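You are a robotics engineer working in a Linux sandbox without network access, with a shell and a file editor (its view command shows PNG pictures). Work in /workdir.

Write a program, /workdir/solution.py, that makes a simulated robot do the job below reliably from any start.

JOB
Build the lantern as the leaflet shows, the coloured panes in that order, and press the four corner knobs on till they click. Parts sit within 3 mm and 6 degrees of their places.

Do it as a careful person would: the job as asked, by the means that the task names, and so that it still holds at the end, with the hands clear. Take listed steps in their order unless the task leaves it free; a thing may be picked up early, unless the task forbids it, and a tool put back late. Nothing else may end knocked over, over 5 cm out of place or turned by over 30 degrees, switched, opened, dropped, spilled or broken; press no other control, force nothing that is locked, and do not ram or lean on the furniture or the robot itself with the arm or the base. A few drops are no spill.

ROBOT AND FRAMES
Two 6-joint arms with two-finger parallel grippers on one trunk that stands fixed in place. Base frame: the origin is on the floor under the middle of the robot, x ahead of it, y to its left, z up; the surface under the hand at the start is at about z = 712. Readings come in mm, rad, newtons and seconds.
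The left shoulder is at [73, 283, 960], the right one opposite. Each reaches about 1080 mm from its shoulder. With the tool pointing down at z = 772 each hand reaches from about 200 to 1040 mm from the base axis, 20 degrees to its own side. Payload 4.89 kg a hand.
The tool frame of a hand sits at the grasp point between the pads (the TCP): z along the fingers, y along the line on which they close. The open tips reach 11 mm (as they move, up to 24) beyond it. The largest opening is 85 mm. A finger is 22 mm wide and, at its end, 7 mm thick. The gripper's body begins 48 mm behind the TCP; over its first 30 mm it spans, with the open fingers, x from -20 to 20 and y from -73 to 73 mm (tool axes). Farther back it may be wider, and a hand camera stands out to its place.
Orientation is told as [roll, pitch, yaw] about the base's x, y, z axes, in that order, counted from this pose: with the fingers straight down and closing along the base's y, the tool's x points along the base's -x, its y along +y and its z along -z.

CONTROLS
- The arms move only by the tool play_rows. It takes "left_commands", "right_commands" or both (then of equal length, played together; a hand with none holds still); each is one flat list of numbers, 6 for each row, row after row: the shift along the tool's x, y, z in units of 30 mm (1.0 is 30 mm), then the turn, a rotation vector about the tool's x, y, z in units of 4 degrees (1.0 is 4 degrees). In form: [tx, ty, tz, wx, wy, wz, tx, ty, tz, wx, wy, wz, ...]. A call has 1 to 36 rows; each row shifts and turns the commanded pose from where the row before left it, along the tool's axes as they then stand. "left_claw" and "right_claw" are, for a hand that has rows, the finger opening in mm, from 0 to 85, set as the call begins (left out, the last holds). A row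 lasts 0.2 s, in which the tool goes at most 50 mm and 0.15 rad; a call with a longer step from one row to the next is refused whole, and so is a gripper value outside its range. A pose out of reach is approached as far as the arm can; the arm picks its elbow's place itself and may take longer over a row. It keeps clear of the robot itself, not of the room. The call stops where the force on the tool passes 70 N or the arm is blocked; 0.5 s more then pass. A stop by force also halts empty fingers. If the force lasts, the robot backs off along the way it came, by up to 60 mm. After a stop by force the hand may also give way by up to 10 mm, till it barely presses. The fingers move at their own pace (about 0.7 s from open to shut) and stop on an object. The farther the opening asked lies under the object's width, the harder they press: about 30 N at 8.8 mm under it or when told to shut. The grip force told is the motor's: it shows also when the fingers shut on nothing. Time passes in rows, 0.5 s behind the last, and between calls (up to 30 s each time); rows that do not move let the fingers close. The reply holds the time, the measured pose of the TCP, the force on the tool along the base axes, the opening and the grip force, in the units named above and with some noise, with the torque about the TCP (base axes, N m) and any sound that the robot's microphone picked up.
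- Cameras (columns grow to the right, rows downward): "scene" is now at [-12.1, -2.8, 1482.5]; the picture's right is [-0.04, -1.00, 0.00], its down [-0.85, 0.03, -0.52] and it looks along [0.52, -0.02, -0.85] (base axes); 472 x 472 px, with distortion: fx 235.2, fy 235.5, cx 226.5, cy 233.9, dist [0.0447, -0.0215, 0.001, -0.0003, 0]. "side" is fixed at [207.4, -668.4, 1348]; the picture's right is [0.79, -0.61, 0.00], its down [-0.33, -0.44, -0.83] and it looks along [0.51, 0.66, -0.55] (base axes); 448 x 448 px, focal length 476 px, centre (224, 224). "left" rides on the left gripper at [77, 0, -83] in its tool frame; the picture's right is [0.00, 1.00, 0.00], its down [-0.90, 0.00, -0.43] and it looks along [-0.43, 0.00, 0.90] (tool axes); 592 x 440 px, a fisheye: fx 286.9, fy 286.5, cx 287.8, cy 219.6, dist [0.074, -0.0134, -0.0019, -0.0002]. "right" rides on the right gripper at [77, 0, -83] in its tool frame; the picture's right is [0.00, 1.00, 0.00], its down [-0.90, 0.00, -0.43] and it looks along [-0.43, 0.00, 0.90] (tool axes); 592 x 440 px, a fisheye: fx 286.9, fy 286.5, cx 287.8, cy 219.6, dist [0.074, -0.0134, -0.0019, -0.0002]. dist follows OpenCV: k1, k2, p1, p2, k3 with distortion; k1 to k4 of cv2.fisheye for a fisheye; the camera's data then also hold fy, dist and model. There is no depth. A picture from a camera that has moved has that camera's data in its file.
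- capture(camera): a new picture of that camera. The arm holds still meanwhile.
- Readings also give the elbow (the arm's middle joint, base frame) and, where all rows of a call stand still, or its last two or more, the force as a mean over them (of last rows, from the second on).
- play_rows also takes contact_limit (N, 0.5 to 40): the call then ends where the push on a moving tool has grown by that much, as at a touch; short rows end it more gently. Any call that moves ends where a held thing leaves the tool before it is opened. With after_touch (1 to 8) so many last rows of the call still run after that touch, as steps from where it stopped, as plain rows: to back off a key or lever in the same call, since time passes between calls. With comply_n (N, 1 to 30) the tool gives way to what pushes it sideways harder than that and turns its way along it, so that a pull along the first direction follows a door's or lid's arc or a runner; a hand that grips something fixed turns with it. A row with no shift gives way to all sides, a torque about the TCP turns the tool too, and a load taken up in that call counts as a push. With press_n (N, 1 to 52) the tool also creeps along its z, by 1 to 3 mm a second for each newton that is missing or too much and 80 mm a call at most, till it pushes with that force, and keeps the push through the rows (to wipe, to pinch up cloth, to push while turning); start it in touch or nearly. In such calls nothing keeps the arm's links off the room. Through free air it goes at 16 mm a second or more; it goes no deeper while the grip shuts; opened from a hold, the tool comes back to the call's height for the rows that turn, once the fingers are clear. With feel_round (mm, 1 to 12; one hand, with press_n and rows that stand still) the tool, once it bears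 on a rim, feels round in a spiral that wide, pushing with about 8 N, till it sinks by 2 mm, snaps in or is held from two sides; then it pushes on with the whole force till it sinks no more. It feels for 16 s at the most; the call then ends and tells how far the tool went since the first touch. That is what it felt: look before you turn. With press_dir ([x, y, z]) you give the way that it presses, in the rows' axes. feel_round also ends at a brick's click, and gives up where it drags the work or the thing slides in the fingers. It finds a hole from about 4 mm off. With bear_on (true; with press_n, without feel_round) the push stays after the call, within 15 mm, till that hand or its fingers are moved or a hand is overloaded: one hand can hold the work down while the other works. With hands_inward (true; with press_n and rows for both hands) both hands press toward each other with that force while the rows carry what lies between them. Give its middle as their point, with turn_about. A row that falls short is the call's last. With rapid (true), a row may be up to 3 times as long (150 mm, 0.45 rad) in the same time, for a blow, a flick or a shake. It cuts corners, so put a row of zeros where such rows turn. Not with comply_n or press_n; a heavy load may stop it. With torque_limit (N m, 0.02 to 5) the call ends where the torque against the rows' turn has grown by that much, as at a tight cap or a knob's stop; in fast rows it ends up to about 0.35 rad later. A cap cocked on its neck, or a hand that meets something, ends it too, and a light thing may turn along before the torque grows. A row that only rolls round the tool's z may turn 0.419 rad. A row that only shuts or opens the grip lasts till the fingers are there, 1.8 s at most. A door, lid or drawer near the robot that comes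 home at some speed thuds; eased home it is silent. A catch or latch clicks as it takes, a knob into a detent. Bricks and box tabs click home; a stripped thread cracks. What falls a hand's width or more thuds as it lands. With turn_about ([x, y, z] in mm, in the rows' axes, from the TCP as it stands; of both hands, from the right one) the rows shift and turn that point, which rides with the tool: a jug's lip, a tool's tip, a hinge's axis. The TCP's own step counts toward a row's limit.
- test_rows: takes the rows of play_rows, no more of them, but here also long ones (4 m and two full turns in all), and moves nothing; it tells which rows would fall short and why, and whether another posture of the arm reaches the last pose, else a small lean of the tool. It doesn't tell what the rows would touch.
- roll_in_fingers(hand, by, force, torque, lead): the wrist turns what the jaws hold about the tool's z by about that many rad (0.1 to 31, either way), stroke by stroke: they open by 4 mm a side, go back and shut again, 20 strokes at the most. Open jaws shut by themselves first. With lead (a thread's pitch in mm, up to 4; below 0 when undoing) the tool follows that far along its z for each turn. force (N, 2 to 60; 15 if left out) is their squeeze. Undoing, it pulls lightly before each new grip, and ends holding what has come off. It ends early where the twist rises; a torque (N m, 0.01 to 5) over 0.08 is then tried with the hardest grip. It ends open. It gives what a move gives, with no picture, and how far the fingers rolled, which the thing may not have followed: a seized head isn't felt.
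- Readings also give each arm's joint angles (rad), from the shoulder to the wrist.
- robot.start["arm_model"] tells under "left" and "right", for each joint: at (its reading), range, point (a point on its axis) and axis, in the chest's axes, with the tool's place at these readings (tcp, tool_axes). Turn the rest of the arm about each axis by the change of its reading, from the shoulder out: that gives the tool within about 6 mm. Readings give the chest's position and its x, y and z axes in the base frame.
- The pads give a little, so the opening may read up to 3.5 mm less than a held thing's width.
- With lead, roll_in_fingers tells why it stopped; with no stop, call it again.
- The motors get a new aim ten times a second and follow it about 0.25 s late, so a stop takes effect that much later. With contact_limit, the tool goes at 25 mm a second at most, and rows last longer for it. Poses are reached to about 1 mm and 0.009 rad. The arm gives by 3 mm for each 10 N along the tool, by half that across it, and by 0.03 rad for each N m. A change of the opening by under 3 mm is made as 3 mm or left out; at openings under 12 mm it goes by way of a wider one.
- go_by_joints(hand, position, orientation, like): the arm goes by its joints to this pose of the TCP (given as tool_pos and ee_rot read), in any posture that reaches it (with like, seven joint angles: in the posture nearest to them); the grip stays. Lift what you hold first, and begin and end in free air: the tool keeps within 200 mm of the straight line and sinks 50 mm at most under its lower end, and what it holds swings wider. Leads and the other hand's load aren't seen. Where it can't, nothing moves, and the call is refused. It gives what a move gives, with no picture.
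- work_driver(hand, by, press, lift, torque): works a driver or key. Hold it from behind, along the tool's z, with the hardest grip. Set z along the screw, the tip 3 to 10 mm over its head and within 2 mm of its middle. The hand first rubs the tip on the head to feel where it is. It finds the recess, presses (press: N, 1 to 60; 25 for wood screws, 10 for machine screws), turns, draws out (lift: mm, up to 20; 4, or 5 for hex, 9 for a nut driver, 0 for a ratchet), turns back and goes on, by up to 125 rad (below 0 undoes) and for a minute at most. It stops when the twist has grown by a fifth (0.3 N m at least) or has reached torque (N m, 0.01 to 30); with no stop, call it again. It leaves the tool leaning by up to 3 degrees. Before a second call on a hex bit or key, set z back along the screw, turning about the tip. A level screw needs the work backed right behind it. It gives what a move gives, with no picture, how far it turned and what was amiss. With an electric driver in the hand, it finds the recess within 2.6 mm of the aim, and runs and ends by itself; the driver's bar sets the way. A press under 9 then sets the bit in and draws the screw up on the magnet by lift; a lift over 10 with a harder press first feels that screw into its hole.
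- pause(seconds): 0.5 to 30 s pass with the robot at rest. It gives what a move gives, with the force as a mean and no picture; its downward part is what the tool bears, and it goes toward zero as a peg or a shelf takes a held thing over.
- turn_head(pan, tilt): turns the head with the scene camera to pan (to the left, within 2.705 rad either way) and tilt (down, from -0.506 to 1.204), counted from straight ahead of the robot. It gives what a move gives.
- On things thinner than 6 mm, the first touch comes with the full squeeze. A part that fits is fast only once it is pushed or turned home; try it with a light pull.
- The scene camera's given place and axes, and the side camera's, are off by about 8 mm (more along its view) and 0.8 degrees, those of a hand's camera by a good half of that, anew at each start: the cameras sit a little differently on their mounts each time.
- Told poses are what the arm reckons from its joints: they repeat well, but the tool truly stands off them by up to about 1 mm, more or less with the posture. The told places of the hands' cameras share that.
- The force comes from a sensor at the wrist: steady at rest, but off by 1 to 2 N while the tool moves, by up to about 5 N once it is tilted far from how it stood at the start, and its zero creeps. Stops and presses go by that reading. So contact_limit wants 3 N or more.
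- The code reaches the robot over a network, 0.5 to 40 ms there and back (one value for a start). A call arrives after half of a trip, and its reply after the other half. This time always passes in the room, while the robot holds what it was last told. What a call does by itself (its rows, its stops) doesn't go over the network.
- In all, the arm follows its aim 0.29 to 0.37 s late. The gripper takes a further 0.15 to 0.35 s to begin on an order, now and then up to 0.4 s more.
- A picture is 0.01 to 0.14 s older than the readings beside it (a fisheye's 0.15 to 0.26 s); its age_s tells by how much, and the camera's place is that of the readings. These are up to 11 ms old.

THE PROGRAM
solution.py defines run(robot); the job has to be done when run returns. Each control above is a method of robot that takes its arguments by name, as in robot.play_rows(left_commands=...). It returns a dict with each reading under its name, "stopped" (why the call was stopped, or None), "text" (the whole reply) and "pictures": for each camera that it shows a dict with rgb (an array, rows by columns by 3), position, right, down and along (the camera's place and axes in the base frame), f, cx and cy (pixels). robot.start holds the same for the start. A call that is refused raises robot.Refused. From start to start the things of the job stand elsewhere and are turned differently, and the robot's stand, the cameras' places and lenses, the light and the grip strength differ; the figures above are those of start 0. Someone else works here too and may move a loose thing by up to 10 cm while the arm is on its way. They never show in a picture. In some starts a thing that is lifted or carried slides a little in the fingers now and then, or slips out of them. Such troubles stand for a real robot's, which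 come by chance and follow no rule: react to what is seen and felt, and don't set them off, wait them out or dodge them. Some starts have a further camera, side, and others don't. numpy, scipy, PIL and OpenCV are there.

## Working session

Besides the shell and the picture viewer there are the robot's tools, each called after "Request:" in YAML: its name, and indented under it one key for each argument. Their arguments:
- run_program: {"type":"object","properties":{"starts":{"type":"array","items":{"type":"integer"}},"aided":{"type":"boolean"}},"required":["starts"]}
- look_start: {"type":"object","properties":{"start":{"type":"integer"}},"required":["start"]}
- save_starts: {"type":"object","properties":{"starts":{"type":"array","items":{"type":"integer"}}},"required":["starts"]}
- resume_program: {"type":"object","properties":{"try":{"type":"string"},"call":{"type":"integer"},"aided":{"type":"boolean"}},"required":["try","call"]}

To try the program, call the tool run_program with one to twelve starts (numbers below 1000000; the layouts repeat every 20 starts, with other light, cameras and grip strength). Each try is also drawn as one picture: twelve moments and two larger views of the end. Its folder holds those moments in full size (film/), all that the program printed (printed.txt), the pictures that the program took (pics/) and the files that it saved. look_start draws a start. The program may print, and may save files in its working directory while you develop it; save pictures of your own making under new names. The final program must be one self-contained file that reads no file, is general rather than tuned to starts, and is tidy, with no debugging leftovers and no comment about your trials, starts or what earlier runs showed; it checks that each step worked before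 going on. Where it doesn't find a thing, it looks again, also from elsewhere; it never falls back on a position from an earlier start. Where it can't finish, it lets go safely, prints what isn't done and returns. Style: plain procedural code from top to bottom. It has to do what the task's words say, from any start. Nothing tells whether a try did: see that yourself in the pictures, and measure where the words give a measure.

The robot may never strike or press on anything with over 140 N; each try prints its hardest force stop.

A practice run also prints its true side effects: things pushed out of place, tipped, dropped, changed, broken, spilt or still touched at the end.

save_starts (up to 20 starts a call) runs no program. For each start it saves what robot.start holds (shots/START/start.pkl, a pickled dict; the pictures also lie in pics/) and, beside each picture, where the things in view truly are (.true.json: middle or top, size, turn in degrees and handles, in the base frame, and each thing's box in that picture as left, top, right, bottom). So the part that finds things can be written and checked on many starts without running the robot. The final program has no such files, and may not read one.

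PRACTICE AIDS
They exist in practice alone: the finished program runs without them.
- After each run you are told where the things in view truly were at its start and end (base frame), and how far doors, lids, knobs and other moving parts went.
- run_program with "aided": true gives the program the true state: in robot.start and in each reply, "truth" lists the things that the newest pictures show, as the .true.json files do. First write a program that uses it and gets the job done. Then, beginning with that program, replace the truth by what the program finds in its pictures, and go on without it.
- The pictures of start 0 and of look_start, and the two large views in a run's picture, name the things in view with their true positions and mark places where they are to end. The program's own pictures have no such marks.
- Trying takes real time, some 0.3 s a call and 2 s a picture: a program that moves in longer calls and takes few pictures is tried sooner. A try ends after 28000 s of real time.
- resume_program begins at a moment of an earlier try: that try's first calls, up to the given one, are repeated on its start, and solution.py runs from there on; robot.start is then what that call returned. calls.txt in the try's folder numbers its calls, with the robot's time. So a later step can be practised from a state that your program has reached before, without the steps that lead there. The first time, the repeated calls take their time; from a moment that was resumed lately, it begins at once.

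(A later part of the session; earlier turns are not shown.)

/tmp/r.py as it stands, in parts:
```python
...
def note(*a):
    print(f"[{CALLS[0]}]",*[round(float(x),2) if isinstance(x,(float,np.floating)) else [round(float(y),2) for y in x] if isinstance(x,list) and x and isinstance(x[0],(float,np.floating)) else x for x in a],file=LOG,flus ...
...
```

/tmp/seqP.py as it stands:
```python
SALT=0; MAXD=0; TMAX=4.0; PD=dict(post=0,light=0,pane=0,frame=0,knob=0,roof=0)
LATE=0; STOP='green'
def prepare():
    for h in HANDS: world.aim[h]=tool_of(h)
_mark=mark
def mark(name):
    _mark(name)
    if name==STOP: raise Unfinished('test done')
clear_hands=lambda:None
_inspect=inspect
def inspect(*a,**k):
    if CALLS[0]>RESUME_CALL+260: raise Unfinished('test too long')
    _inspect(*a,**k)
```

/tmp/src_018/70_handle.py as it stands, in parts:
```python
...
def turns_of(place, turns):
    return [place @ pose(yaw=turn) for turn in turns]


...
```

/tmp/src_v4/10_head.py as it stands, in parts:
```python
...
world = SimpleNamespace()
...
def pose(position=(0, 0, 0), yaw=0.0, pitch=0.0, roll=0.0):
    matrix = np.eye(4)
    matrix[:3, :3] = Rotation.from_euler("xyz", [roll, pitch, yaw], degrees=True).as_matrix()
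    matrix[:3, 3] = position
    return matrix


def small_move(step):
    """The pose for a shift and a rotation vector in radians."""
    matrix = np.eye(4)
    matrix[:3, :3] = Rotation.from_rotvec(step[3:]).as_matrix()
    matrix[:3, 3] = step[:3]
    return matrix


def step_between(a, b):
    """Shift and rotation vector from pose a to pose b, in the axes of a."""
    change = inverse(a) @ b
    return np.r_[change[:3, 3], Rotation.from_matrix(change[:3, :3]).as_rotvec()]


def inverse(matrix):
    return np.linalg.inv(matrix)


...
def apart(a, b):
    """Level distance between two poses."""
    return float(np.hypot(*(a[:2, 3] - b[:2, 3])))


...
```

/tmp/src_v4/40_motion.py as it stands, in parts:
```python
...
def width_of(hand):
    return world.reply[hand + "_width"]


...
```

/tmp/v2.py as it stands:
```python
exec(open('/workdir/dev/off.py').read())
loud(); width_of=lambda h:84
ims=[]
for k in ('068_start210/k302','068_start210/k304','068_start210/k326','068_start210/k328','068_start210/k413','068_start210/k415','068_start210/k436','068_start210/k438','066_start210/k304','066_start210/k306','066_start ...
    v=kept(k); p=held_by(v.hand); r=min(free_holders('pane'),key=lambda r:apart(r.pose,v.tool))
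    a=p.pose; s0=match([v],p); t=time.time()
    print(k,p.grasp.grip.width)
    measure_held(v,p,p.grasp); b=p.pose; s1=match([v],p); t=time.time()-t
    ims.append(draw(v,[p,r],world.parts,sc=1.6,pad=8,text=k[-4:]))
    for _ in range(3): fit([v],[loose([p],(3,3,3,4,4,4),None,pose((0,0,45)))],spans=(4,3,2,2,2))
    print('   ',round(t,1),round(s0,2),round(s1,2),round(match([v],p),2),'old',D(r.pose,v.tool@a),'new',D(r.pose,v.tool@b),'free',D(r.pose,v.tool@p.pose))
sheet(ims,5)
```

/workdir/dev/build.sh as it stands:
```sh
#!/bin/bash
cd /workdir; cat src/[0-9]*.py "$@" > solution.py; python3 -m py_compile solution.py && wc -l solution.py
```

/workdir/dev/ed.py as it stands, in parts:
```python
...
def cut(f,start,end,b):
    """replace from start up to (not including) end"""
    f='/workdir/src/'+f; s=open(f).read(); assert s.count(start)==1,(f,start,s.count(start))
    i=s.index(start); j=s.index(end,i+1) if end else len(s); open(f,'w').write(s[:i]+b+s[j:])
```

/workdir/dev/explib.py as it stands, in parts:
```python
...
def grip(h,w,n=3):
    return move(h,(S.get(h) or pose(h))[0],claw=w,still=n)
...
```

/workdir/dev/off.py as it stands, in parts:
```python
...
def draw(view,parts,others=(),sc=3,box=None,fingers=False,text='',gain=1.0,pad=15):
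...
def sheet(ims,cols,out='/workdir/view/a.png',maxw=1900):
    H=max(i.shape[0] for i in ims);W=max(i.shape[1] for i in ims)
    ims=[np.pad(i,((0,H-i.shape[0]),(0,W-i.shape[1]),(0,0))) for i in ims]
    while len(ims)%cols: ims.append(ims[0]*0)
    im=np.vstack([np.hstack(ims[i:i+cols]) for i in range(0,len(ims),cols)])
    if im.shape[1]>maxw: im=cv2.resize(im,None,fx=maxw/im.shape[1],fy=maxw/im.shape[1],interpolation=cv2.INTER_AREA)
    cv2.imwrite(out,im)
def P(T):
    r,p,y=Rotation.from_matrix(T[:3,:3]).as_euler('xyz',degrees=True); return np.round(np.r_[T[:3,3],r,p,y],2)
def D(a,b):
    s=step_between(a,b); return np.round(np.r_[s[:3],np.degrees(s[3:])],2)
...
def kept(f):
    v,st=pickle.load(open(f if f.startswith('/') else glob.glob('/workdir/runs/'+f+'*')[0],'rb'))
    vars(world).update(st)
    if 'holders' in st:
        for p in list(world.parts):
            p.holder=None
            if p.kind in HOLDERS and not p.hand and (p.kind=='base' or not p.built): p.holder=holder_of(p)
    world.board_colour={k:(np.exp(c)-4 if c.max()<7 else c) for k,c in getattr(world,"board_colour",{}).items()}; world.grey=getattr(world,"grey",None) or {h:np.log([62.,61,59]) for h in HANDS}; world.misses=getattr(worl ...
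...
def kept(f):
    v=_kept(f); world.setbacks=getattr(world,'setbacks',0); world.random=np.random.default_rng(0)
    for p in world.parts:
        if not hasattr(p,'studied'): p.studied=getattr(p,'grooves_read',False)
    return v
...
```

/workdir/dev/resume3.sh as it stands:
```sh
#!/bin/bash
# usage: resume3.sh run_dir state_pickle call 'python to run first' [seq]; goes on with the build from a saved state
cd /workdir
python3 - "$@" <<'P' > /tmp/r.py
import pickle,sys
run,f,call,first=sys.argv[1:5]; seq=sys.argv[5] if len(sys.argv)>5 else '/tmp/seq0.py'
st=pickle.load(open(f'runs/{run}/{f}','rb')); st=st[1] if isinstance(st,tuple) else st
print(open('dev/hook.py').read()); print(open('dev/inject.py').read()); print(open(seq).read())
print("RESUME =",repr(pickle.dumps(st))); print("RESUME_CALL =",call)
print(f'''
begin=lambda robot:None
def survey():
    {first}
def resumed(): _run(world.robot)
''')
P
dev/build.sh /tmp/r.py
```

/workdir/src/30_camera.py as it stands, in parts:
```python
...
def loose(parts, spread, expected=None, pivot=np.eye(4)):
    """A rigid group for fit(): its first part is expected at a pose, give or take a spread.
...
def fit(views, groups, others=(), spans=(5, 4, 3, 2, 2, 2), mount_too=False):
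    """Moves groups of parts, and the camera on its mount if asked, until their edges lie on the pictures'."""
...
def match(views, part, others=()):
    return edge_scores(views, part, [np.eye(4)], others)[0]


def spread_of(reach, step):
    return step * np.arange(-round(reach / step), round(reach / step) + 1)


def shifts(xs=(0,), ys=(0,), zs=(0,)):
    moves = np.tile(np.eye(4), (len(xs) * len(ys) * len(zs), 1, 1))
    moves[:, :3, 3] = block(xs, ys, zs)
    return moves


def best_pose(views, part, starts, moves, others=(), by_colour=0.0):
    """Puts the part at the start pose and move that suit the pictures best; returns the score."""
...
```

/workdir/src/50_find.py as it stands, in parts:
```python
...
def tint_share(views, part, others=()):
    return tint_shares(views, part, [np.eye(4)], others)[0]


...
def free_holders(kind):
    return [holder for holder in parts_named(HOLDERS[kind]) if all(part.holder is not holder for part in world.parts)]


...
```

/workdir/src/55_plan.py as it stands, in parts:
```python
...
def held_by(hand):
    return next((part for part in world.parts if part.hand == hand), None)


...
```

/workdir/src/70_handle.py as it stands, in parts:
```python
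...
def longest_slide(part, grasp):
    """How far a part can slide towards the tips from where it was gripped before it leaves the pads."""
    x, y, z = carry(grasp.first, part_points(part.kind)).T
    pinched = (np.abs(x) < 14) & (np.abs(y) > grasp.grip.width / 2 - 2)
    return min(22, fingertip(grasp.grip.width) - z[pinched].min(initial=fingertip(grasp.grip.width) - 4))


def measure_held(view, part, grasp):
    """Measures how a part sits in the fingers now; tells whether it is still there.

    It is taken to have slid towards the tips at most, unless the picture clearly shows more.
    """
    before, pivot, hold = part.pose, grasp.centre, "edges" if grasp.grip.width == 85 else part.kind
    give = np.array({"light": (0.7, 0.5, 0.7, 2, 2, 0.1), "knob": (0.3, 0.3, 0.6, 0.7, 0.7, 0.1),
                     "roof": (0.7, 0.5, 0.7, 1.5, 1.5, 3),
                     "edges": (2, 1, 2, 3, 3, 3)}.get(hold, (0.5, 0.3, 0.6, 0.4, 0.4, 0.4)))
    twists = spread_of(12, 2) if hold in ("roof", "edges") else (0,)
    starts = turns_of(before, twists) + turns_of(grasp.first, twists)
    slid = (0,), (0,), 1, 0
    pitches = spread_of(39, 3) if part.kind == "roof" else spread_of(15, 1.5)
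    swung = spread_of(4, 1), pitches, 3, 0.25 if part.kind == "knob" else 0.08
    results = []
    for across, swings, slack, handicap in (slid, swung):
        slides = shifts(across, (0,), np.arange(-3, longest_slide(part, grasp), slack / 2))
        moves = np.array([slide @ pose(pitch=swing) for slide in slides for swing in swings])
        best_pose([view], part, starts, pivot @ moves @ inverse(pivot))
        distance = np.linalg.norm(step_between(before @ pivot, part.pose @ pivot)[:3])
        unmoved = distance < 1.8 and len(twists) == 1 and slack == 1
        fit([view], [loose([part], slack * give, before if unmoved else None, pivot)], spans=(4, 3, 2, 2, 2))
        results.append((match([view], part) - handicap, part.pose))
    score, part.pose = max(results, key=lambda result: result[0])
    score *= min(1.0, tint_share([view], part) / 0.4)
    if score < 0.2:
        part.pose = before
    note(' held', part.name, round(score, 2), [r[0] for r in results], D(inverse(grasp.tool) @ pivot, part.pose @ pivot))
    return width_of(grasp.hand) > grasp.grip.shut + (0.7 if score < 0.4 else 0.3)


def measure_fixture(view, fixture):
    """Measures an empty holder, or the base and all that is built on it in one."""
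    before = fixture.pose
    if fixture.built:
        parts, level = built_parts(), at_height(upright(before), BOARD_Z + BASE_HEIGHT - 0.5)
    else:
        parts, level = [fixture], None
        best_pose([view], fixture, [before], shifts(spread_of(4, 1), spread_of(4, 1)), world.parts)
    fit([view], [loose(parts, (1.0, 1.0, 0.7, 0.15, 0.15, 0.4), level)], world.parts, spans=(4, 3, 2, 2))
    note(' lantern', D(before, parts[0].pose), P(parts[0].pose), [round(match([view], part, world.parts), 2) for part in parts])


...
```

View /workdir/view/a.png

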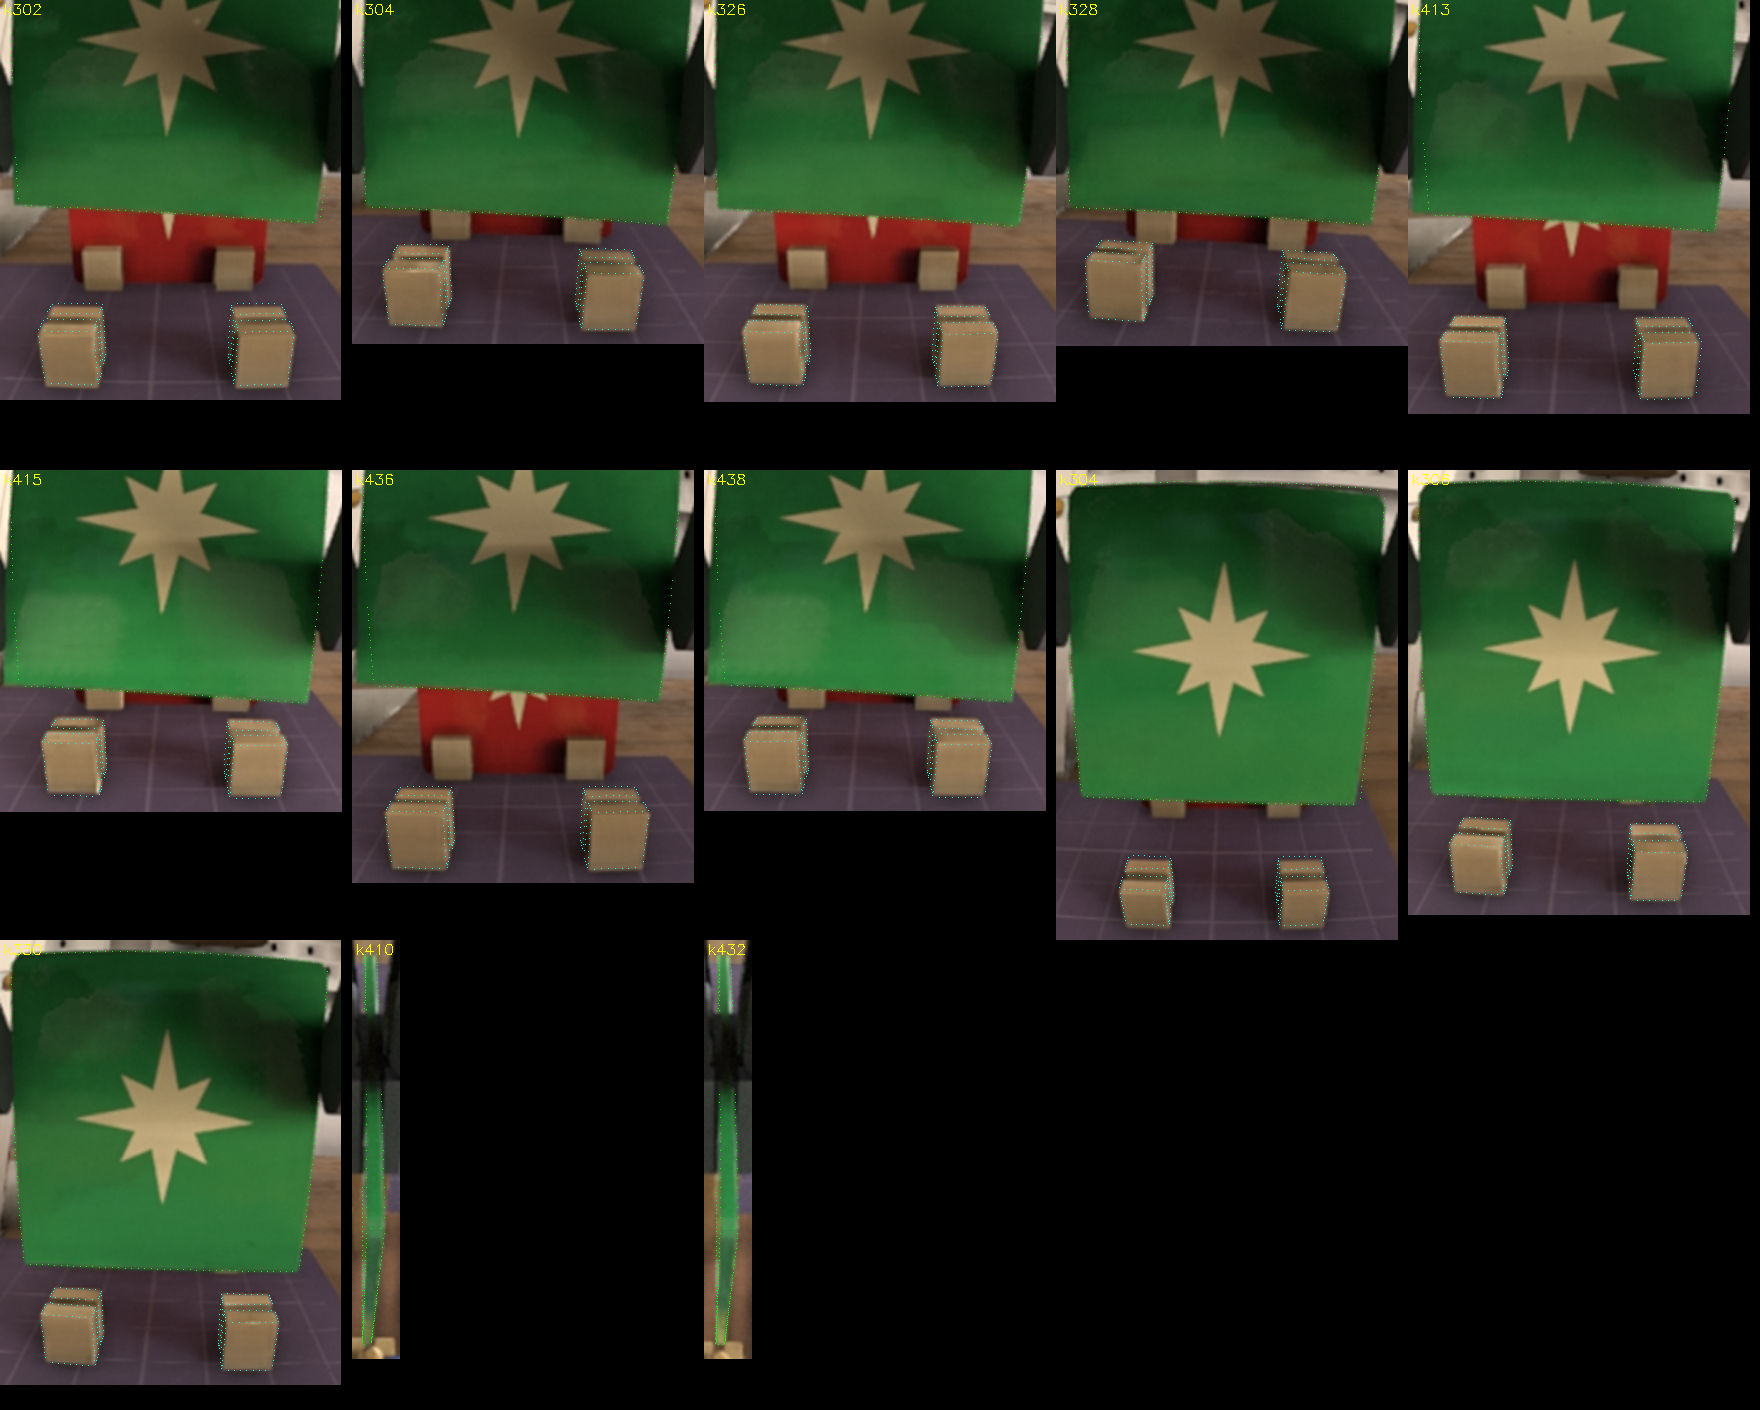

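```bash
cd /workdir && grep -n "def home_in" -A32 src/50_find.py; grep -n "def refine" -A22 src/50_find.py; cat > /tmp/v3.py <<'P'
exec(open('/workdir/dev/off.py').read())
rng=np.random.default_rng(0); ims=[]
for k in ('068_start210/k302','068_start210/k413','068_start210/k415','068_start210/k438'):
    v=kept(k); p=held_by(v.hand); r=min(free_holders('pane'),key=lambda r:apart(r.pose,v.tool)); g=p.grasp
    a=p.pose; res=[]
    for i in range(40):
        p.pose=a@g.centre@small_move(np.r_[rng.normal(0,[3,1,3]),np.radians(rng.normal(0,[4,6,4]))])@inverse(g.centre)
        for sp in ((16,12,8,6),(6,4,3,2),(3,2,2,2)): fit([v],[loose([p],(3,3,3,4,4,4),None,g.centre)],spans=sp)
        res.append((match([v],p),p.pose))
    res.sort(key=lambda x:-x[0])
    print(k,P(g.centre),P(g.tool))
    for s,q in res[:12:3]: print('  ',round(s,2),D(inverse(g.tool)@g.centre,q@g.centre),D(r.pose,v.tool@q))
    p.pose=res[0][1]; ims.append(draw(v,[p,r],world.parts,sc=1.6,box=(0,0,592,440),text=k[-4:]))
sheet(ims,2)
P
python3 /tmp/v3.py; grep -v probe runs/068_start210/log.txt | sed -n 1,70p | cut -c1-200
```

```text
253:def home_in(views, part, starts, reach, lifts=(0,)):
254-    """Finds a part that lies within some reach of one of some poses; returns the evidence."""
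255-    step = max(1.5, reach / 9)
256-    moves = shifts(spread_of(reach, step), spread_of(reach, step), lifts)
257-    guesses, results = [], []
258-    for start in starts:
259-        guesses.append((best_pose(views, part, [start], inverse(start) @ moves @ start, world.parts, 0.3), part.pose))
260-    for _, part.pose in sorted(guesses, key=lambda guess: -guess[0])[:3 + len(starts) // 20]:
261-        results.append((refine(views, part), part.pose))
262-    score, part.pose = max(results, key=lambda result: result[0])
263-    return score
264-
265-
266:def home_in_any_way_up(views, part, reach):
267-    """Finds which way up a round part lies. Shine and shade mislead, so each picture's hues count once more."""
268-    spot = centre_of(part)[:3, 3]
269-    hues = [SimpleNamespace(**{**vars(view), "image": 80 * view.hues[..., [1, 1, 1]], "flow": None}) for view in views]
270-    return home_in(views + hues, part, fallen_poses(part.kind, spot) + standing_poses(part.kind, spot), reach)
271-
272-
273-def depth_in(part, other):
274-    """How deep a part reaches into another."""
275-    points = carry(inverse(other.pose) @ part.pose, part_points(part.kind))
276-    return max(-np.min(np.max(points @ piece.planes[:, :3].T + piece.planes[:, 3], axis=1))
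277-               for piece in SHAPES[other.kind].solids)
278-
279-
280-def is_taken(part):
281-    """Whether a part's middle lies in, right beside or under a known one, or a fallen part runs through the lantern."""
282-    if has_fallen(part) and any(max(depth_in(part, other), depth_in(other, part)) > 4.2 for other in built_parts()):
283-        return True
284-    middle = carry(part.pose, np.mean(LOOKS[part.kind].core, axis=0))
285-    margin = 0 if has_fallen(part) else 3
286-    return any(hidden(middle[None], middle + (0, 0, 300), SHAPES[other.kind].solids, other.pose, margin)[0]
287-               for other in world.parts if other.kind not in ("base", "rails") and not other.hand)
288-
289-
290-def free_holders(kind):
291-    return [holder for holder in parts_named(HOLDERS[kind]) if all(part.holder is not holder for part in world.parts)]
292-
293-
294-def holder_of(part):
295-    """The stand, rack, rails or stops that an upright part rests in; None if all of them are known to be elsewhere."""
296-    holders = parts_named(HOLDERS[part.kind])
297-    holder = next((holder for holder in holders if apart(holder.pose, part.pose) < 8 and tilt_of(part.pose) < 8), None)
298-    if holder is None and len(holders) < sum(count for name, count in KIT.items() if name.endswith(part.kind)):
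230:def refine(views, part):
231-    """Fits a part that is about at its pose, and rests it on the ground where it should; returns the evidence."""
232-    if has_fallen(part):
233-        for spans, slack in (((5, 4, 3, 2), 2), ((3, 2, 2), 0.4)):
234-            if part.kind in ROUND:
235-                part.pose = part.pose @ pose(yaw=np.degrees(np.arctan2(-part.pose[2, 1], -part.pose[2, 0])))
236-            points = carry(part.pose, part_points(part.kind))
237-            pivot = inverse(part.pose) @ pose(points[points[:, 2].argmin()] if slack < 1 else points.mean(axis=0))
238-            gap = gap_under(part.kind, part.pose)
239-            grounded = slack < 1 and gap < 3
240-            tilt = 0.3 if part.kind == "knob" else 8
241-            spread = (5, 5, slack if grounded else 2, tilt, tilt, 8)
242-            fit(views, [loose([part], spread, shifted(part.pose, z=-gap * grounded), pivot)], world.parts, spans)
243-        return evidence(views, part)
244-    tilt = {"light": 12, "roof": 8, "frame": 4, "knob": 3, "pane": 2}.get(part.kind, 1)
245-    fit(views, [loose([part], (5, 5, 2, tilt, tilt, 5))], world.parts)
246-    level = at_height(upright(part.pose), (ground_under(part) or 0) + LOOKS[part.kind].foot)
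247-    if part.kind not in ("base", "frame") and tilt_of(part.pose) < 8 and abs(level[2, 3] - part.pose[2, 3]) < 7.5:
248-        tilt = {"roof": 4, "pane": 2}.get(part.kind, 0.5)
249-        fit(views, [loose([part], (5, 5, 0.3, tilt, tilt, 5), level)], world.parts, spans=(3, 2, 2))
250-    return evidence(views, part)
251-
252-
068_start210/k302 [  0.     0.    22.   180.    43.49  90.  ] [  0.     3.39  24.12 180.    43.49  90.  ]
   0.91 [-1.23  0.21  5.08 -1.    0.11  3.43] [ 0.79 -4.36 48.72  0.22 -3.06 -1.73]
   0.91 [-1.23  0.2   5.08 -1.04  0.11  3.4 ] [ 0.79 -4.36 48.71  0.21 -3.07 -1.68]
   0.91 [-1.23  0.2   5.08 -1.04  0.11  3.4 ] [ 0.79 -4.36 48.71  0.21 -3.07 -1.67]
   0.91 [-1.23  0.2   5.09 -1.05  0.11  3.4 ] [ 0.79 -4.36 48.71  0.21 -3.07 -1.67]
068_start210/k413 [  0.     0.    68.     0.   -47.62  90.  ] [  0.     3.53  66.13   0.   -47.62  90.  ]
   0.9 [-1.98  0.51  6.22 -2.29  0.72  2.89] [ -3.49  -5.92 138.8    0.15 176.46   1.41]
   0.89 [-1.79 -0.03  6.05 -4.45  1.02  1.28] [ -4.33  -6.15 138.75  -3.97 176.14   1.88]
   0.89 [-1.78 -0.06  6.04 -4.56  1.04  1.2 ] [ -4.36  -6.16 138.75  -4.17 176.12   1.91]
   0.89 [-1.76 -0.1   6.01 -4.72  1.07  1.08] [ -4.42  -6.16 138.75  -4.48 176.09   1.95]
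068_start210/k415 [  0.     0.    68.     0.   -47.62  90.  ] [  0.     3.53  66.13   0.   -47.62  90.  ]
   0.88 [-1.81  0.05  6.09 -4.59  1.03  1.38] [ -3.23  -7.82 121.95  -4.21 175.5   15.34]
   0.88 [-1.82  0.08  6.1  -4.47  1.03  1.47] [ -3.19  -7.82 121.95  -4.   175.53  15.34]
   0.88 [-1.81  0.07  6.1  -4.54  1.03  1.42] [ -3.22  -7.82 121.95  -4.12 175.51  15.34]
   0.88 [-1.82  0.11  6.11 -4.37  1.02  1.55] [ -3.15  -7.82 121.95  -3.81 175.56  15.33]
068_start210/k438 [  0.     0.    68.     0.   -47.62  90.  ] [  0.     3.53  66.13   0.   -47.62  90.  ]
   0.88 [-1.93  0.2   6.24 -3.78  0.81  1.82] [ -2.77  -8.41 121.44  -2.46 176.06  14.97]
   0.88 [-1.91  0.13  6.22 -4.03  0.84  1.63] [ -2.86  -8.44 121.44  -2.94 175.99  15.01]
   0.88 [-1.92  0.14  6.22 -4.    0.83  1.66] [ -2.86  -8.43 121.44  -2.88 176.    15.  ]
   0.88 [-1.89  0.09  6.17 -4.22  0.91  1.51] [ -2.94  -8.49 121.44  -3.27 175.93  15.13]
[266]   stray green pane [ 751.4 -122.2] [21. 14.] 0.25 [ 796.1 -124.8  751.8  -49.    87.4   43.3] 88.31
[266]   stray green pane [751. -62.] [44. 21.] 0.61 [734.2 -63.5 717.9  46.2  -1.   91. ] 46.23
[266] found green pane 0.61 [734.2 -63.5 717.9  46.2  -1.   91. ]
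[266] MARK survey t 488.9 cpu 25
[266] NOWAY green pane [734.2 -63.5 717.9  46.2  -1.   91. ]
[266] shove green pane right [ 0. 55.  0.] [ 777.7 -124.   791.4    0.     0.    -0. ]
[271]   shoved [-1.11 63.58  3.73 -0.11  0.17 -0.11] [-0.3 -0.2 -0.1]
[283]   stray green pane [724.7 -49.6] [23.75 21.59] 0.18 [742.8 -21.9 702.8  12.7  22.1  71. ] 25.38
[283]   stray green pane [747.7  -9.5] [50. 24.] 0.69 [728.9 -17.  718.3  48.5   0.1  95.5] 48.49
[283] found green pane 0.69 [728.9 -17.  718.3  48.5   0.1  95.5]
[283] TRUE green pane [762.0, -14.0, 749.0] 95.0 132 EST [762.46 -13.73 748.17]
[283]    tilt 48.49
[283] AGAIN green pane
[283] take green pane right 18.4 [744.7 -15.5 736.9  -0.1   5.    5.5] -> [ 657.1 -405.2  742.1    0.   -43.5   -0.1]
[286]  loose green pane [0.92, 0.84] [728.8 -17.4 718.6  48.5  -0.4  96.1] 48.49
[289]  loose green pane [0.91, 0.83] [728.6 -17.5 719.1  49.    0.4  95.5] 49.05
[291]   straddle 4.14 [-0.6  0.  -0.4]
[292]   straddle [  1.26  -0.67 -10.43   5.82   0.08   0.47] [-0.6 -0.3 -0.4]
[293]   straddle [ 0.85 -3.07 -6.93  3.15  0.23  0.24] [-0.8  0.1 -0.1]
[294]   straddle [ 0.75 -4.36 -5.63  1.04  0.11  0.08] [-0.7 -0.1 -0.3]
[295]   straddle [ 0.28 -5.69 -4.66 -0.03  0.11 -0.09] [-0.2  0.1 -0.4]
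[296]   straddle [ 0.3  -5.88 -3.65  0.08  0.11 -0.04] [-0.7 -0.2  1. ]
[297]  gripped 85.4 32.3 [-0.64 -0.34  2.47] -0.31 3.64
[302]  held green pane 0.6 [0.51, 0.6] [-0.13  0.12  3.89 -0.86 -3.31  0.87]
[302]  lantern [-0.14  0.87 -0.71  0.    0.01  0.09] [ 659.6 -405.3  717.3    0.     0.    90. ] [0.7]
[304]  held green pane 0.78 [0.55, 0.78] [-1.2  -0.02  5.25 -1.8  -0.26  2.59]
[304]  lantern [ 0.05  0.06 -0.58  0.   -0.04 -0.07] [ 659.5 -405.3  716.7    0.    -0.    89.9] [0.67]
[326]  held green pane 0.91 [0.91, 0.82] [-1.3  -0.03  5.17 -1.81 -0.23  2.68]
[326]  lantern [ 0.19  0.18  0.33 -0.   -0.02  0.07] [ 659.4 -405.1  717.     0.    -0.    90. ] [0.72]
[328]  held green pane 0.87 [0.87, 0.78] [-1.26 -0.02  5.16 -1.79 -0.21  2.76]
[328]  lantern [-0.65  0.68  0.02  0.   -0.    0.07] [ 658.7 -405.7  717.1    0.    -0.    90. ] [0.67]
[383]  held green pane 0.76 [0.76, 0.68] [-1.18  0.06  5.22 -1.69 -0.25  2.61]
[385]   down [ 0.13 -0.67  1.61] [1.7 0.1 1.2] 49.09
[394]   stray green pane [697.  -24.5] [21. 14.] 0.1 [ 764.6  -33.9  790.5 -144.6    2.6   -7.5] 144.48
[394]   stray green pane [748.5 -13.7] [46. 23.] 0.77 [799.9  -9.8 776.3 127.4  -3.9 -86.4] 127.27
[394] found green pane 0.77 [799.9  -9.8 776.3 127.4  -3.9 -86.4]
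[394] TRUE green pane [763.0, -14.0, 750.0] 93.0 128 EST [764.31 -13.94 749.09]
[394]    tilt 127.27
[394] AGAIN green pane
[394] take green pane right 18.3 [745.4 -15.8 739.1  -3.9   5.    3.3] -> [ 655.2 -405.7  740.9    0.1  -47.6   -0. ]
[397]  loose green pane [0.97, 0.89] [799.3 -10.1 777.3 127.8  -4.1 -86.7] 127.69
[400]  loose green pane [0.95, 0.87] [799.  -10.  777.7 128.2  -3.6 -86.4] 128.15
[402]   straddle 2.57 [-0.2 -0.3  0.3]
[403]   straddle [ 0.64 -0.34 -7.86  5.84  0.02  0.24] [-0.9 -0.3 -0.1]
[404]   straddle [ 1.15 -1.92 -7.93  3.5  -0.05  0.08] [-1.2  1.   4.7]
[405]   straddle [ 0.53 -2.6  -2.6   1.15 -0.06  0.02] [0.7 1.1 2.3]
[406]   straddle [ 0.39 -6.25 -1.58 -0.04  0.28 -0.06] [-0.7  0.   0.2]
[407]   straddle [ 0.25 -6.41 -0.87 -0.16  0.28 -0.  ] [-1.2 -0.4  3. ]
[408]  gripped 85.4 32.4 [-0.85 -0.49  3.17] -0.25 0.89
[413]  held green pane 0.48 [0.36, 0.48] [-3.19 -0.33  8.48 -0.22 -8.83  0.65]
[413]  lantern [ 0.46 -0.8  -0.37 -0.    0.01  0.11] [ 659.5 -405.3  716.7    0.    -0.    90.1] [0.71]
[415]  held green pane 0.55 [0.55, 0.52] [-3.17 -0.3   8.64 -0.28 -8.83  0.7 ]
[415]  lantern [ 0.09 -0.47  0.56 -0.01 -0.01 -0.01] [ 659.9 -405.2  717.3   -0.    -0.    90.1] [0.65]
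[436]  held green pane 0.57 [0.57, 0.53] [-3.16 -0.33  8.62 -0.21 -8.78  0.68]
[436]  lantern [ 0.03  0.72 -0.52  0.   -0.01 -0.05] [ 659.2 -405.1  716.7    0.    -0.1   90.1] [0.62]
[438]  held green pane 0.55 [0.55, 0.53] [-3.12 -0.28  8.69 -0.22 -8.8   0.67]
[438]  lantern [ 0.21 -0.5   0.39 -0.    0.01  0.06] [ 659.7 -404.9  717.1   -0.    -0.    90.2] [0.65]
[492]  held green pane 0.49 [0.49, 0.46] [-3.17 -0.24  8.74 -0.22 -8.76  0.68]
[494]   down [-0.98  0.72 -3.45] [-0.2  0.3  0.3] 128.05
[503]   stray green pane [721.1 -54.8] [23.54 20.59] 0.17 [805.4 -51.5 878.4  89.1  72.6 -84. ] 89.74
[503]   stray green pane [746.8 -11.5] [49. 25.] 0.6 [721.7 -18.3 724.   68.6   5.9  96.5] 68.7
[503]   stray green pane [752.8 -19.5] [47. 39.] 0.81 [720.5 -17.4 722.8  63.    5.   92.6] 63.07
[519]   stray green pane [717.9  -0.4] [25.  9.] 0.8 [802.6 -10.2 759.6 112.8  -7.1 -87.7] 112.65
[519] found green pane 0.8 [802.6 -10.2 759.6 112.8  -7.1 -87.7]
[519] TRUE green pane [760.0, -14.0, 744.0] 92.0 117 EST [761.29 -14.02 742.27]
[519]    tilt 112.65
[519] AGAIN green pane
[519] relay green pane [525.  154.6 732.2  90.   -7.7 180. ]
[519] take green pane left 23.2 [740.1 -14.6 744.4  -7.1  -0.    2.3] -> [526.4 218.3 742.3  -8.4  22.6 -93.2]
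[523]  loose green pane [0.97, 0.89] [800.1 -10.8 764.9 115.8   0.1 -85. ] 115.8
```

View /workdir/view/a.png

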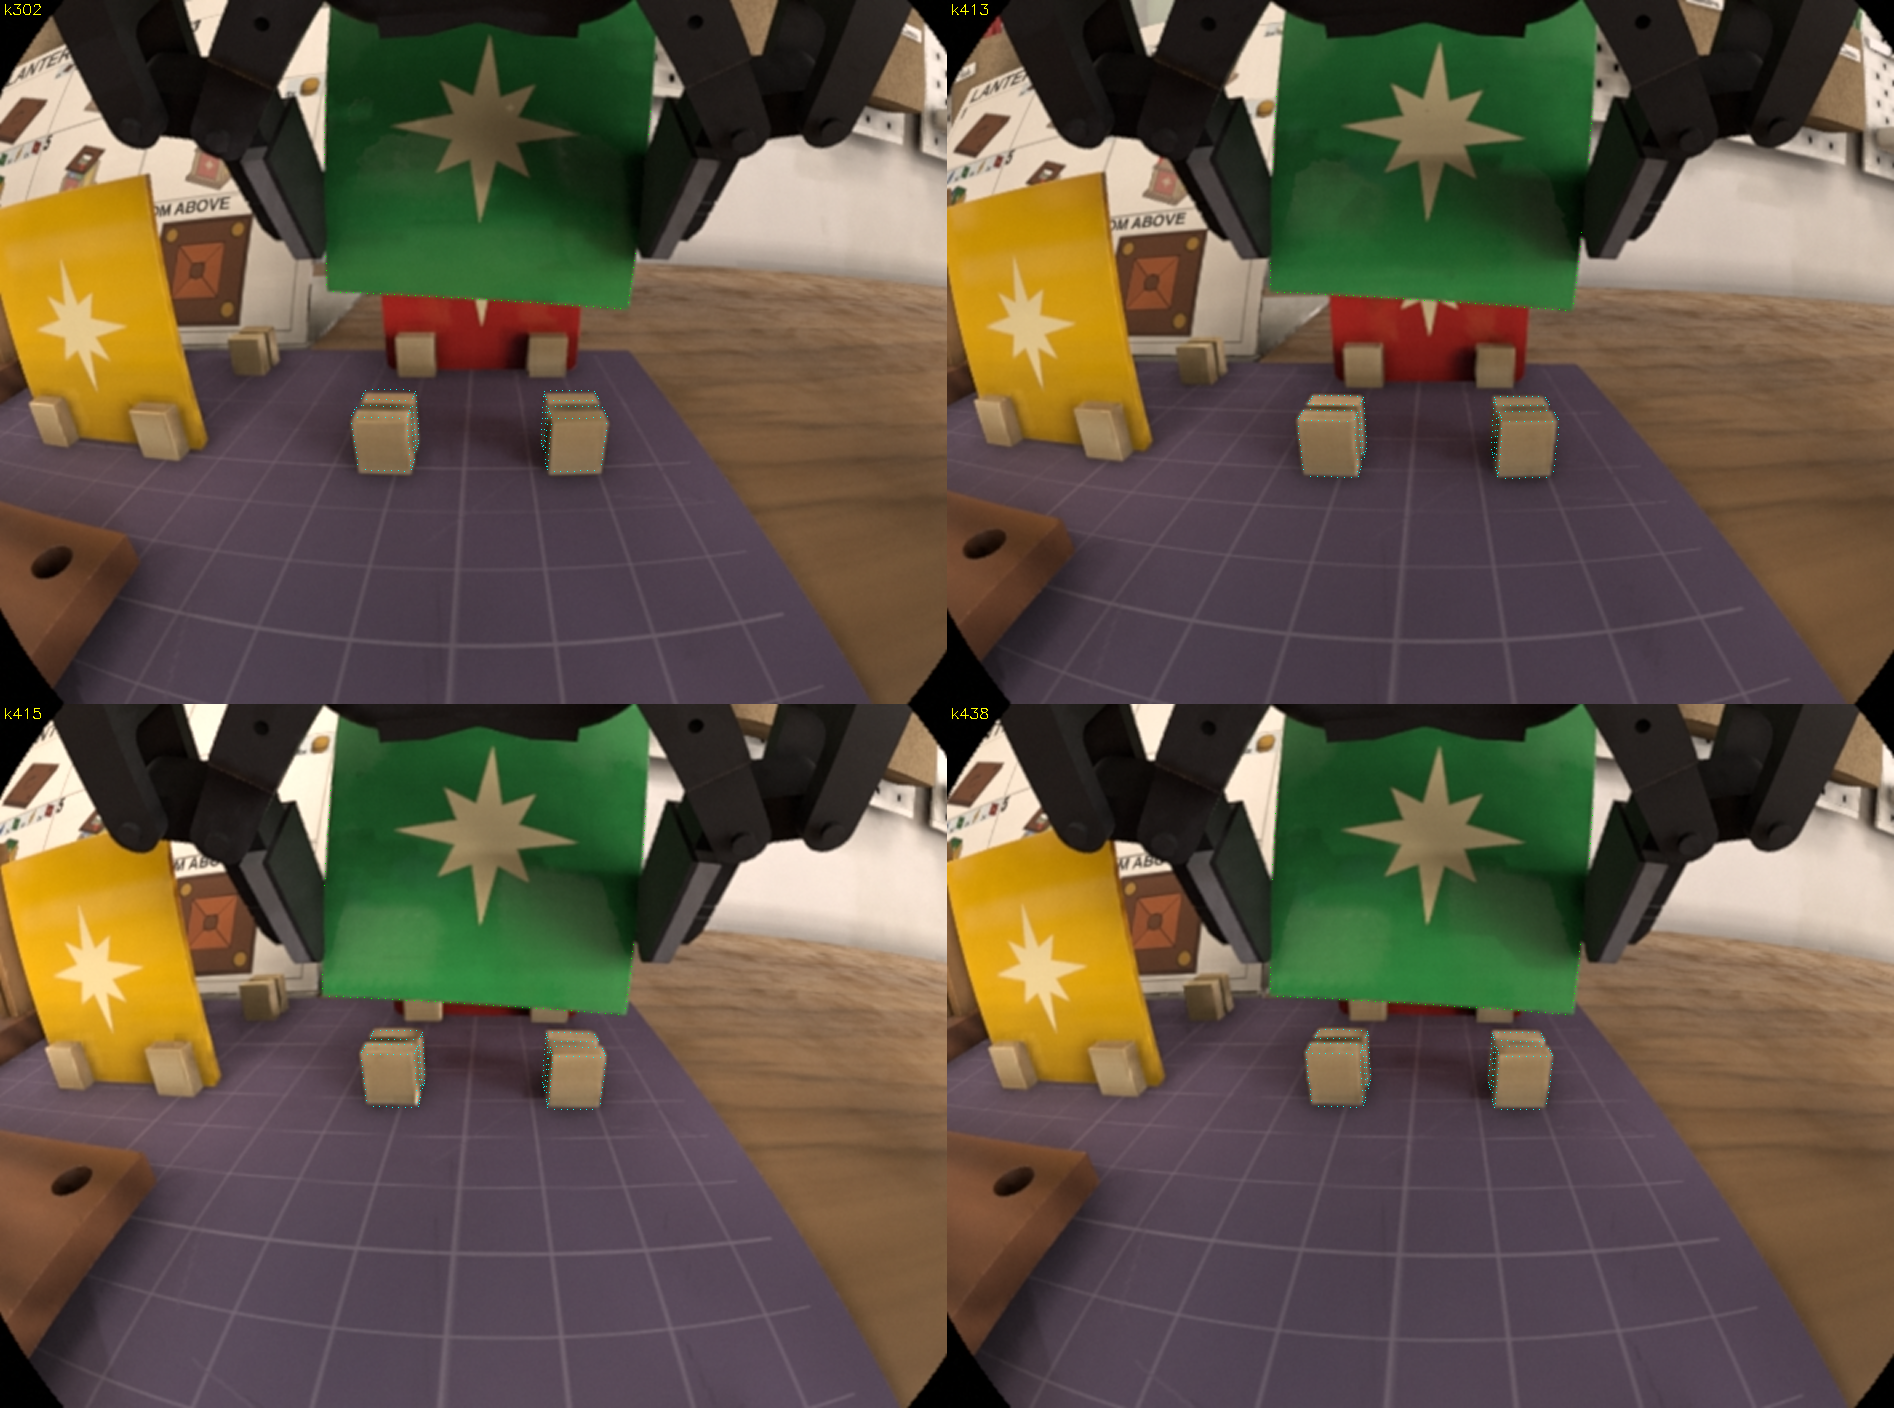

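```bash
cd /workdir && python3 - <<'P'
exec(open('dev/ed.py').read())
cut('70_handle.py','def measure_held(','def measure_fixture(','''def measure_held(view, part, grasp):
    """Measures how a part sits in the fingers now; tells whether it is still there.

    It is taken to have slid towards the tips at most, unless the picture clearly shows more.
    A pane that is held by its edges can sit askew in any way.
    """
    before, pivot, by_edges = part.pose, grasp.centre, grasp.grip.width == grasp.grip.opening
    give = np.array({"light": (0.7, 0.5, 0.7, 2, 2, 0.1), "knob": (0.3, 0.3, 0.6, 0.7, 0.7, 0.1),
                     "roof": (0.7, 0.5, 0.7, 1.5, 1.5, 3)}.get(part.kind, (0.5, 0.3, 0.6, 0.4, 0.4, 0.4)))
    twists = spread_of(12 if part.kind == "roof" else 0, 2)
    starts = turns_of(before, twists) + turns_of(grasp.first, twists)
    slid = (0,), (0,), 1, 0
    pitches = spread_of(39, 3) if part.kind == "roof" else spread_of(15, 1.5)
    swung = spread_of(4, 1), pitches, 3, 0.25 if part.kind == "knob" else 0.08
    results = []
    for across, swings, slack, handicap in (slid, swung):
        slides = shifts(across, (0,), np.arange(-3, longest_slide(part, grasp), slack / 2))
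        moves = np.array([slide @ pose(pitch=swing) for slide in slides for swing in swings])
        best_pose([view], part, starts, pivot @ moves @ inverse(pivot))
        for spans in ((20, 16, 12, 8, 6), (6, 4, 3, 2), (3, 2, 2)) if by_edges else ():
            fit([view], [loose([part], (3, 1, 3, 4, 4, 4), None, pivot)], spans=spans)
        distance = np.linalg.norm(step_between(before @ pivot, part.pose @ pivot)[:3])
        unmoved = distance < 1.8 and part.kind != "roof" and slack == 1 and not by_edges
        fit([view], [loose([part], slack * give, before if unmoved else None, pivot)], spans=(4, 3, 2, 2, 2))
        results.append((match([view], part) - handicap, part.pose))
    score, part.pose = max(results, key=lambda result: result[0])
    score *= min(1.0, tint_share([view], part) / 0.4)
    if score < 0.2:
        part.pose = before
    note(' held', part.name, round(score, 2), [r[0] for r in results], D(inverse(grasp.tool) @ pivot, part.pose @ pivot))
    return width_of(grasp.hand) > grasp.grip.shut + (0.7 if score < 0.4 else 0.3)


''')
P
sed -i 's/^    a=p.pose; s0/    p.pose=p.grasp.first; a=p.pose; s0/' /tmp/v2.py; python3 /tmp/v2.py | grep held; diff <(sed -n '/^def measure_held/,/^def measure_fixture/p' dev/src_v4/70_handle.py) <(sed -n '/^def measure_held/,/^def measure_fixture/p' src/70_handle.py)
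```

```text
 held green pane 0.91 [0.91 0.83] [-1.23  0.2   5.09 -1.06  0.11  3.39]
 held green pane 0.87 [0.87 0.75] [-1.24  0.23  5.16 -0.99 -0.26  3.41]
 held green pane 0.91 [0.91 0.83] [-1.3   0.15  5.12 -1.16  0.    3.19]
 held green pane 0.86 [0.86 0.78] [-1.26  0.26  5.09 -0.8   0.01  3.55]
 held green pane 0.89 [0.89 0.81] [-1.78 -0.05  6.04 -4.55  1.04  1.21]
 held green pane 0.88 [0.88 0.8 ] [-1.81  0.07  6.1  -4.52  1.03  1.44]
 held green pane 0.88 [0.88 0.8 ] [-1.78 -0.14  5.93 -4.82  1.27  0.92]
 held green pane 0.88 [0.88 0.8 ] [-1.89  0.1   6.18 -4.19  0.9   1.53]
 held green pane 0.79 [0.79 0.72] [-1.94  1.17 -0.56  1.13  6.59  2.28]
 held green pane 0.88 [0.88 0.8 ] [-2.81  0.12  0.69 -1.44  7.6   1.1 ]
 held green pane 0.88 [0.88 0.8 ] [-2.81  0.06  0.7  -1.34  7.54  1.08]
 held green pane 0.61 [0.61 0.57] [ 0.36 -0.19 -0.24 -0.07  0.09  0.13]
 held green pane 0.69 [0.69 0.64] [ 0.41 -0.21 -0.21 -0.01  0.17  0.24]
4a5
>     A pane that is held by its edges can sit askew in any way.
6c7
<     before, pivot = part.pose, grasp.centre
---
>     before, pivot, by_edges = part.pose, grasp.centre, grasp.grip.width == grasp.grip.opening
16c17
<         slides = shifts(across, (0,), np.arange(-3, 22, slack / 2))
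---
>         slides = shifts(across, (0,), np.arange(-3, longest_slide(part, grasp), slack / 2))
18a20,21
>         for spans in ((20, 16, 12, 8, 6), (6, 4, 3, 2), (3, 2, 2)) if by_edges else ():
>             fit([view], [loose([part], (3, 1, 3, 4, 4, 4), None, pivot)], spans=spans)
20c23
<         unmoved = distance < 1.8 and part.kind != "roof" and slack == 1
---
>         unmoved = distance < 1.8 and part.kind != "roof" and slack == 1 and not by_edges
```

```bash
cd /workdir && dev/resume3.sh 065_start210 k260_green_pane_i2.pkl 260 'prepare(); inspect("green pane", pose((765,-63,750)))' /tmp/seqP.py; wc -l solution.py
```

```text
2325 solution.py
2325 solution.py
```

Request:
resume_program:
  try: "065_start210"
  call: 260
  aided: true

```text
start 210: the program ran to its end; ended at 1001 s after 264 calls; force stops 0; side effects: none; picture: runs/071_start210/film.png
truly, at the start (base frame, mm): grooved lantern post middle [725.0, 230.0, 778.0], turned -90.0 degrees; grooved lantern post middle [725.0, 160.0, 778.0], turned -90.0 degrees; grooved lantern post middle [650.0, 230.0, 778.0], turned 0.0 degrees; grooved lantern post middle [650.0, 160.0, 778.0], turned 0.0 degrees; red resin pane middle [729.0, -405.0, 763.0], turned -90.0 degrees; yellow resin pane middle [659.0, -270.0, 763.0], turned -90.0 degrees; green resin pane middle [729.0, -270.0, 763.0], turned -90.0 degrees; blue resin pane middle [659.0, -405.0, 763.0], turned -90.0 degrees; battery tea light middle [594.0, 197.0, 736.0], turned -60.0 degrees; lantern top frame middle [540.0, -270.0, 730.0], turned -90.0 degrees; copper lantern roof middle [466.0, -445.0, 743.0], turned 46.0 degrees; corner knob middle [461.0, 100.0, 722.0], turned 133.0 degrees; corner knob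 middle [513.0, -39.0, 728.0], turned 179.0 degrees; corner knob middle [620.0, 67.0, 728.0], turned 45.0 degrees; corner knob middle [483.0, 37.0, 728.0], turned 45.0 degrees; felt pen middle [963.0, 186.0, 1010.0], turned -100.0 degrees
truly, at the end (base frame, mm): grooved lantern post middle [608.0, -148.0, 782.0], turned -180.0 degrees; grooved lantern post middle [702.0, -148.0, 782.0], turned -90.0 degrees; grooved lantern post middle [702.0, -54.0, 782.0], turned 0.0 degrees; grooved lantern post middle [608.0, -54.0, 782.0], turned 90.0 degrees; red resin pane middle [727.0, -406.0, 763.0], turned -90.0 degrees; yellow resin pane middle [657.0, -271.0, 763.0], turned -90.0 degrees; green resin pane middle [660.0, -406.0, 763.0], turned 90.0 degrees; blue resin pane middle [656.0, -54.0, 779.0], turned -180.0 degrees; battery tea light middle [655.0, -101.0, 747.0], turned -102.0 degrees; lantern top frame middle [540.0, -271.0, 730.0], turned -90.0 degrees; copper lantern roof middle [465.0, -446.0, 743.0], turned 45.0 degrees; corner knob middle [461.0, 100.0, 722.0], turned 133.0 degrees; corner knob middle [513.0, -40.0, 728.0], turned 179.0 degrees; corner knob middle [620.0, 66.0, 728.0], turned 45.0 degrees; corner knob middle [483.0, 36.0, 728.0], turned 45.0 degrees; lantern base middle [655.0, -101.0, 726.0], turned -90.0 degrees
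Stopped: test too long
Not built in: 1 x frame, 1 x green pane, 1 x yellow pane, 1 x red pane, 1 x roof, 4 x knob
```

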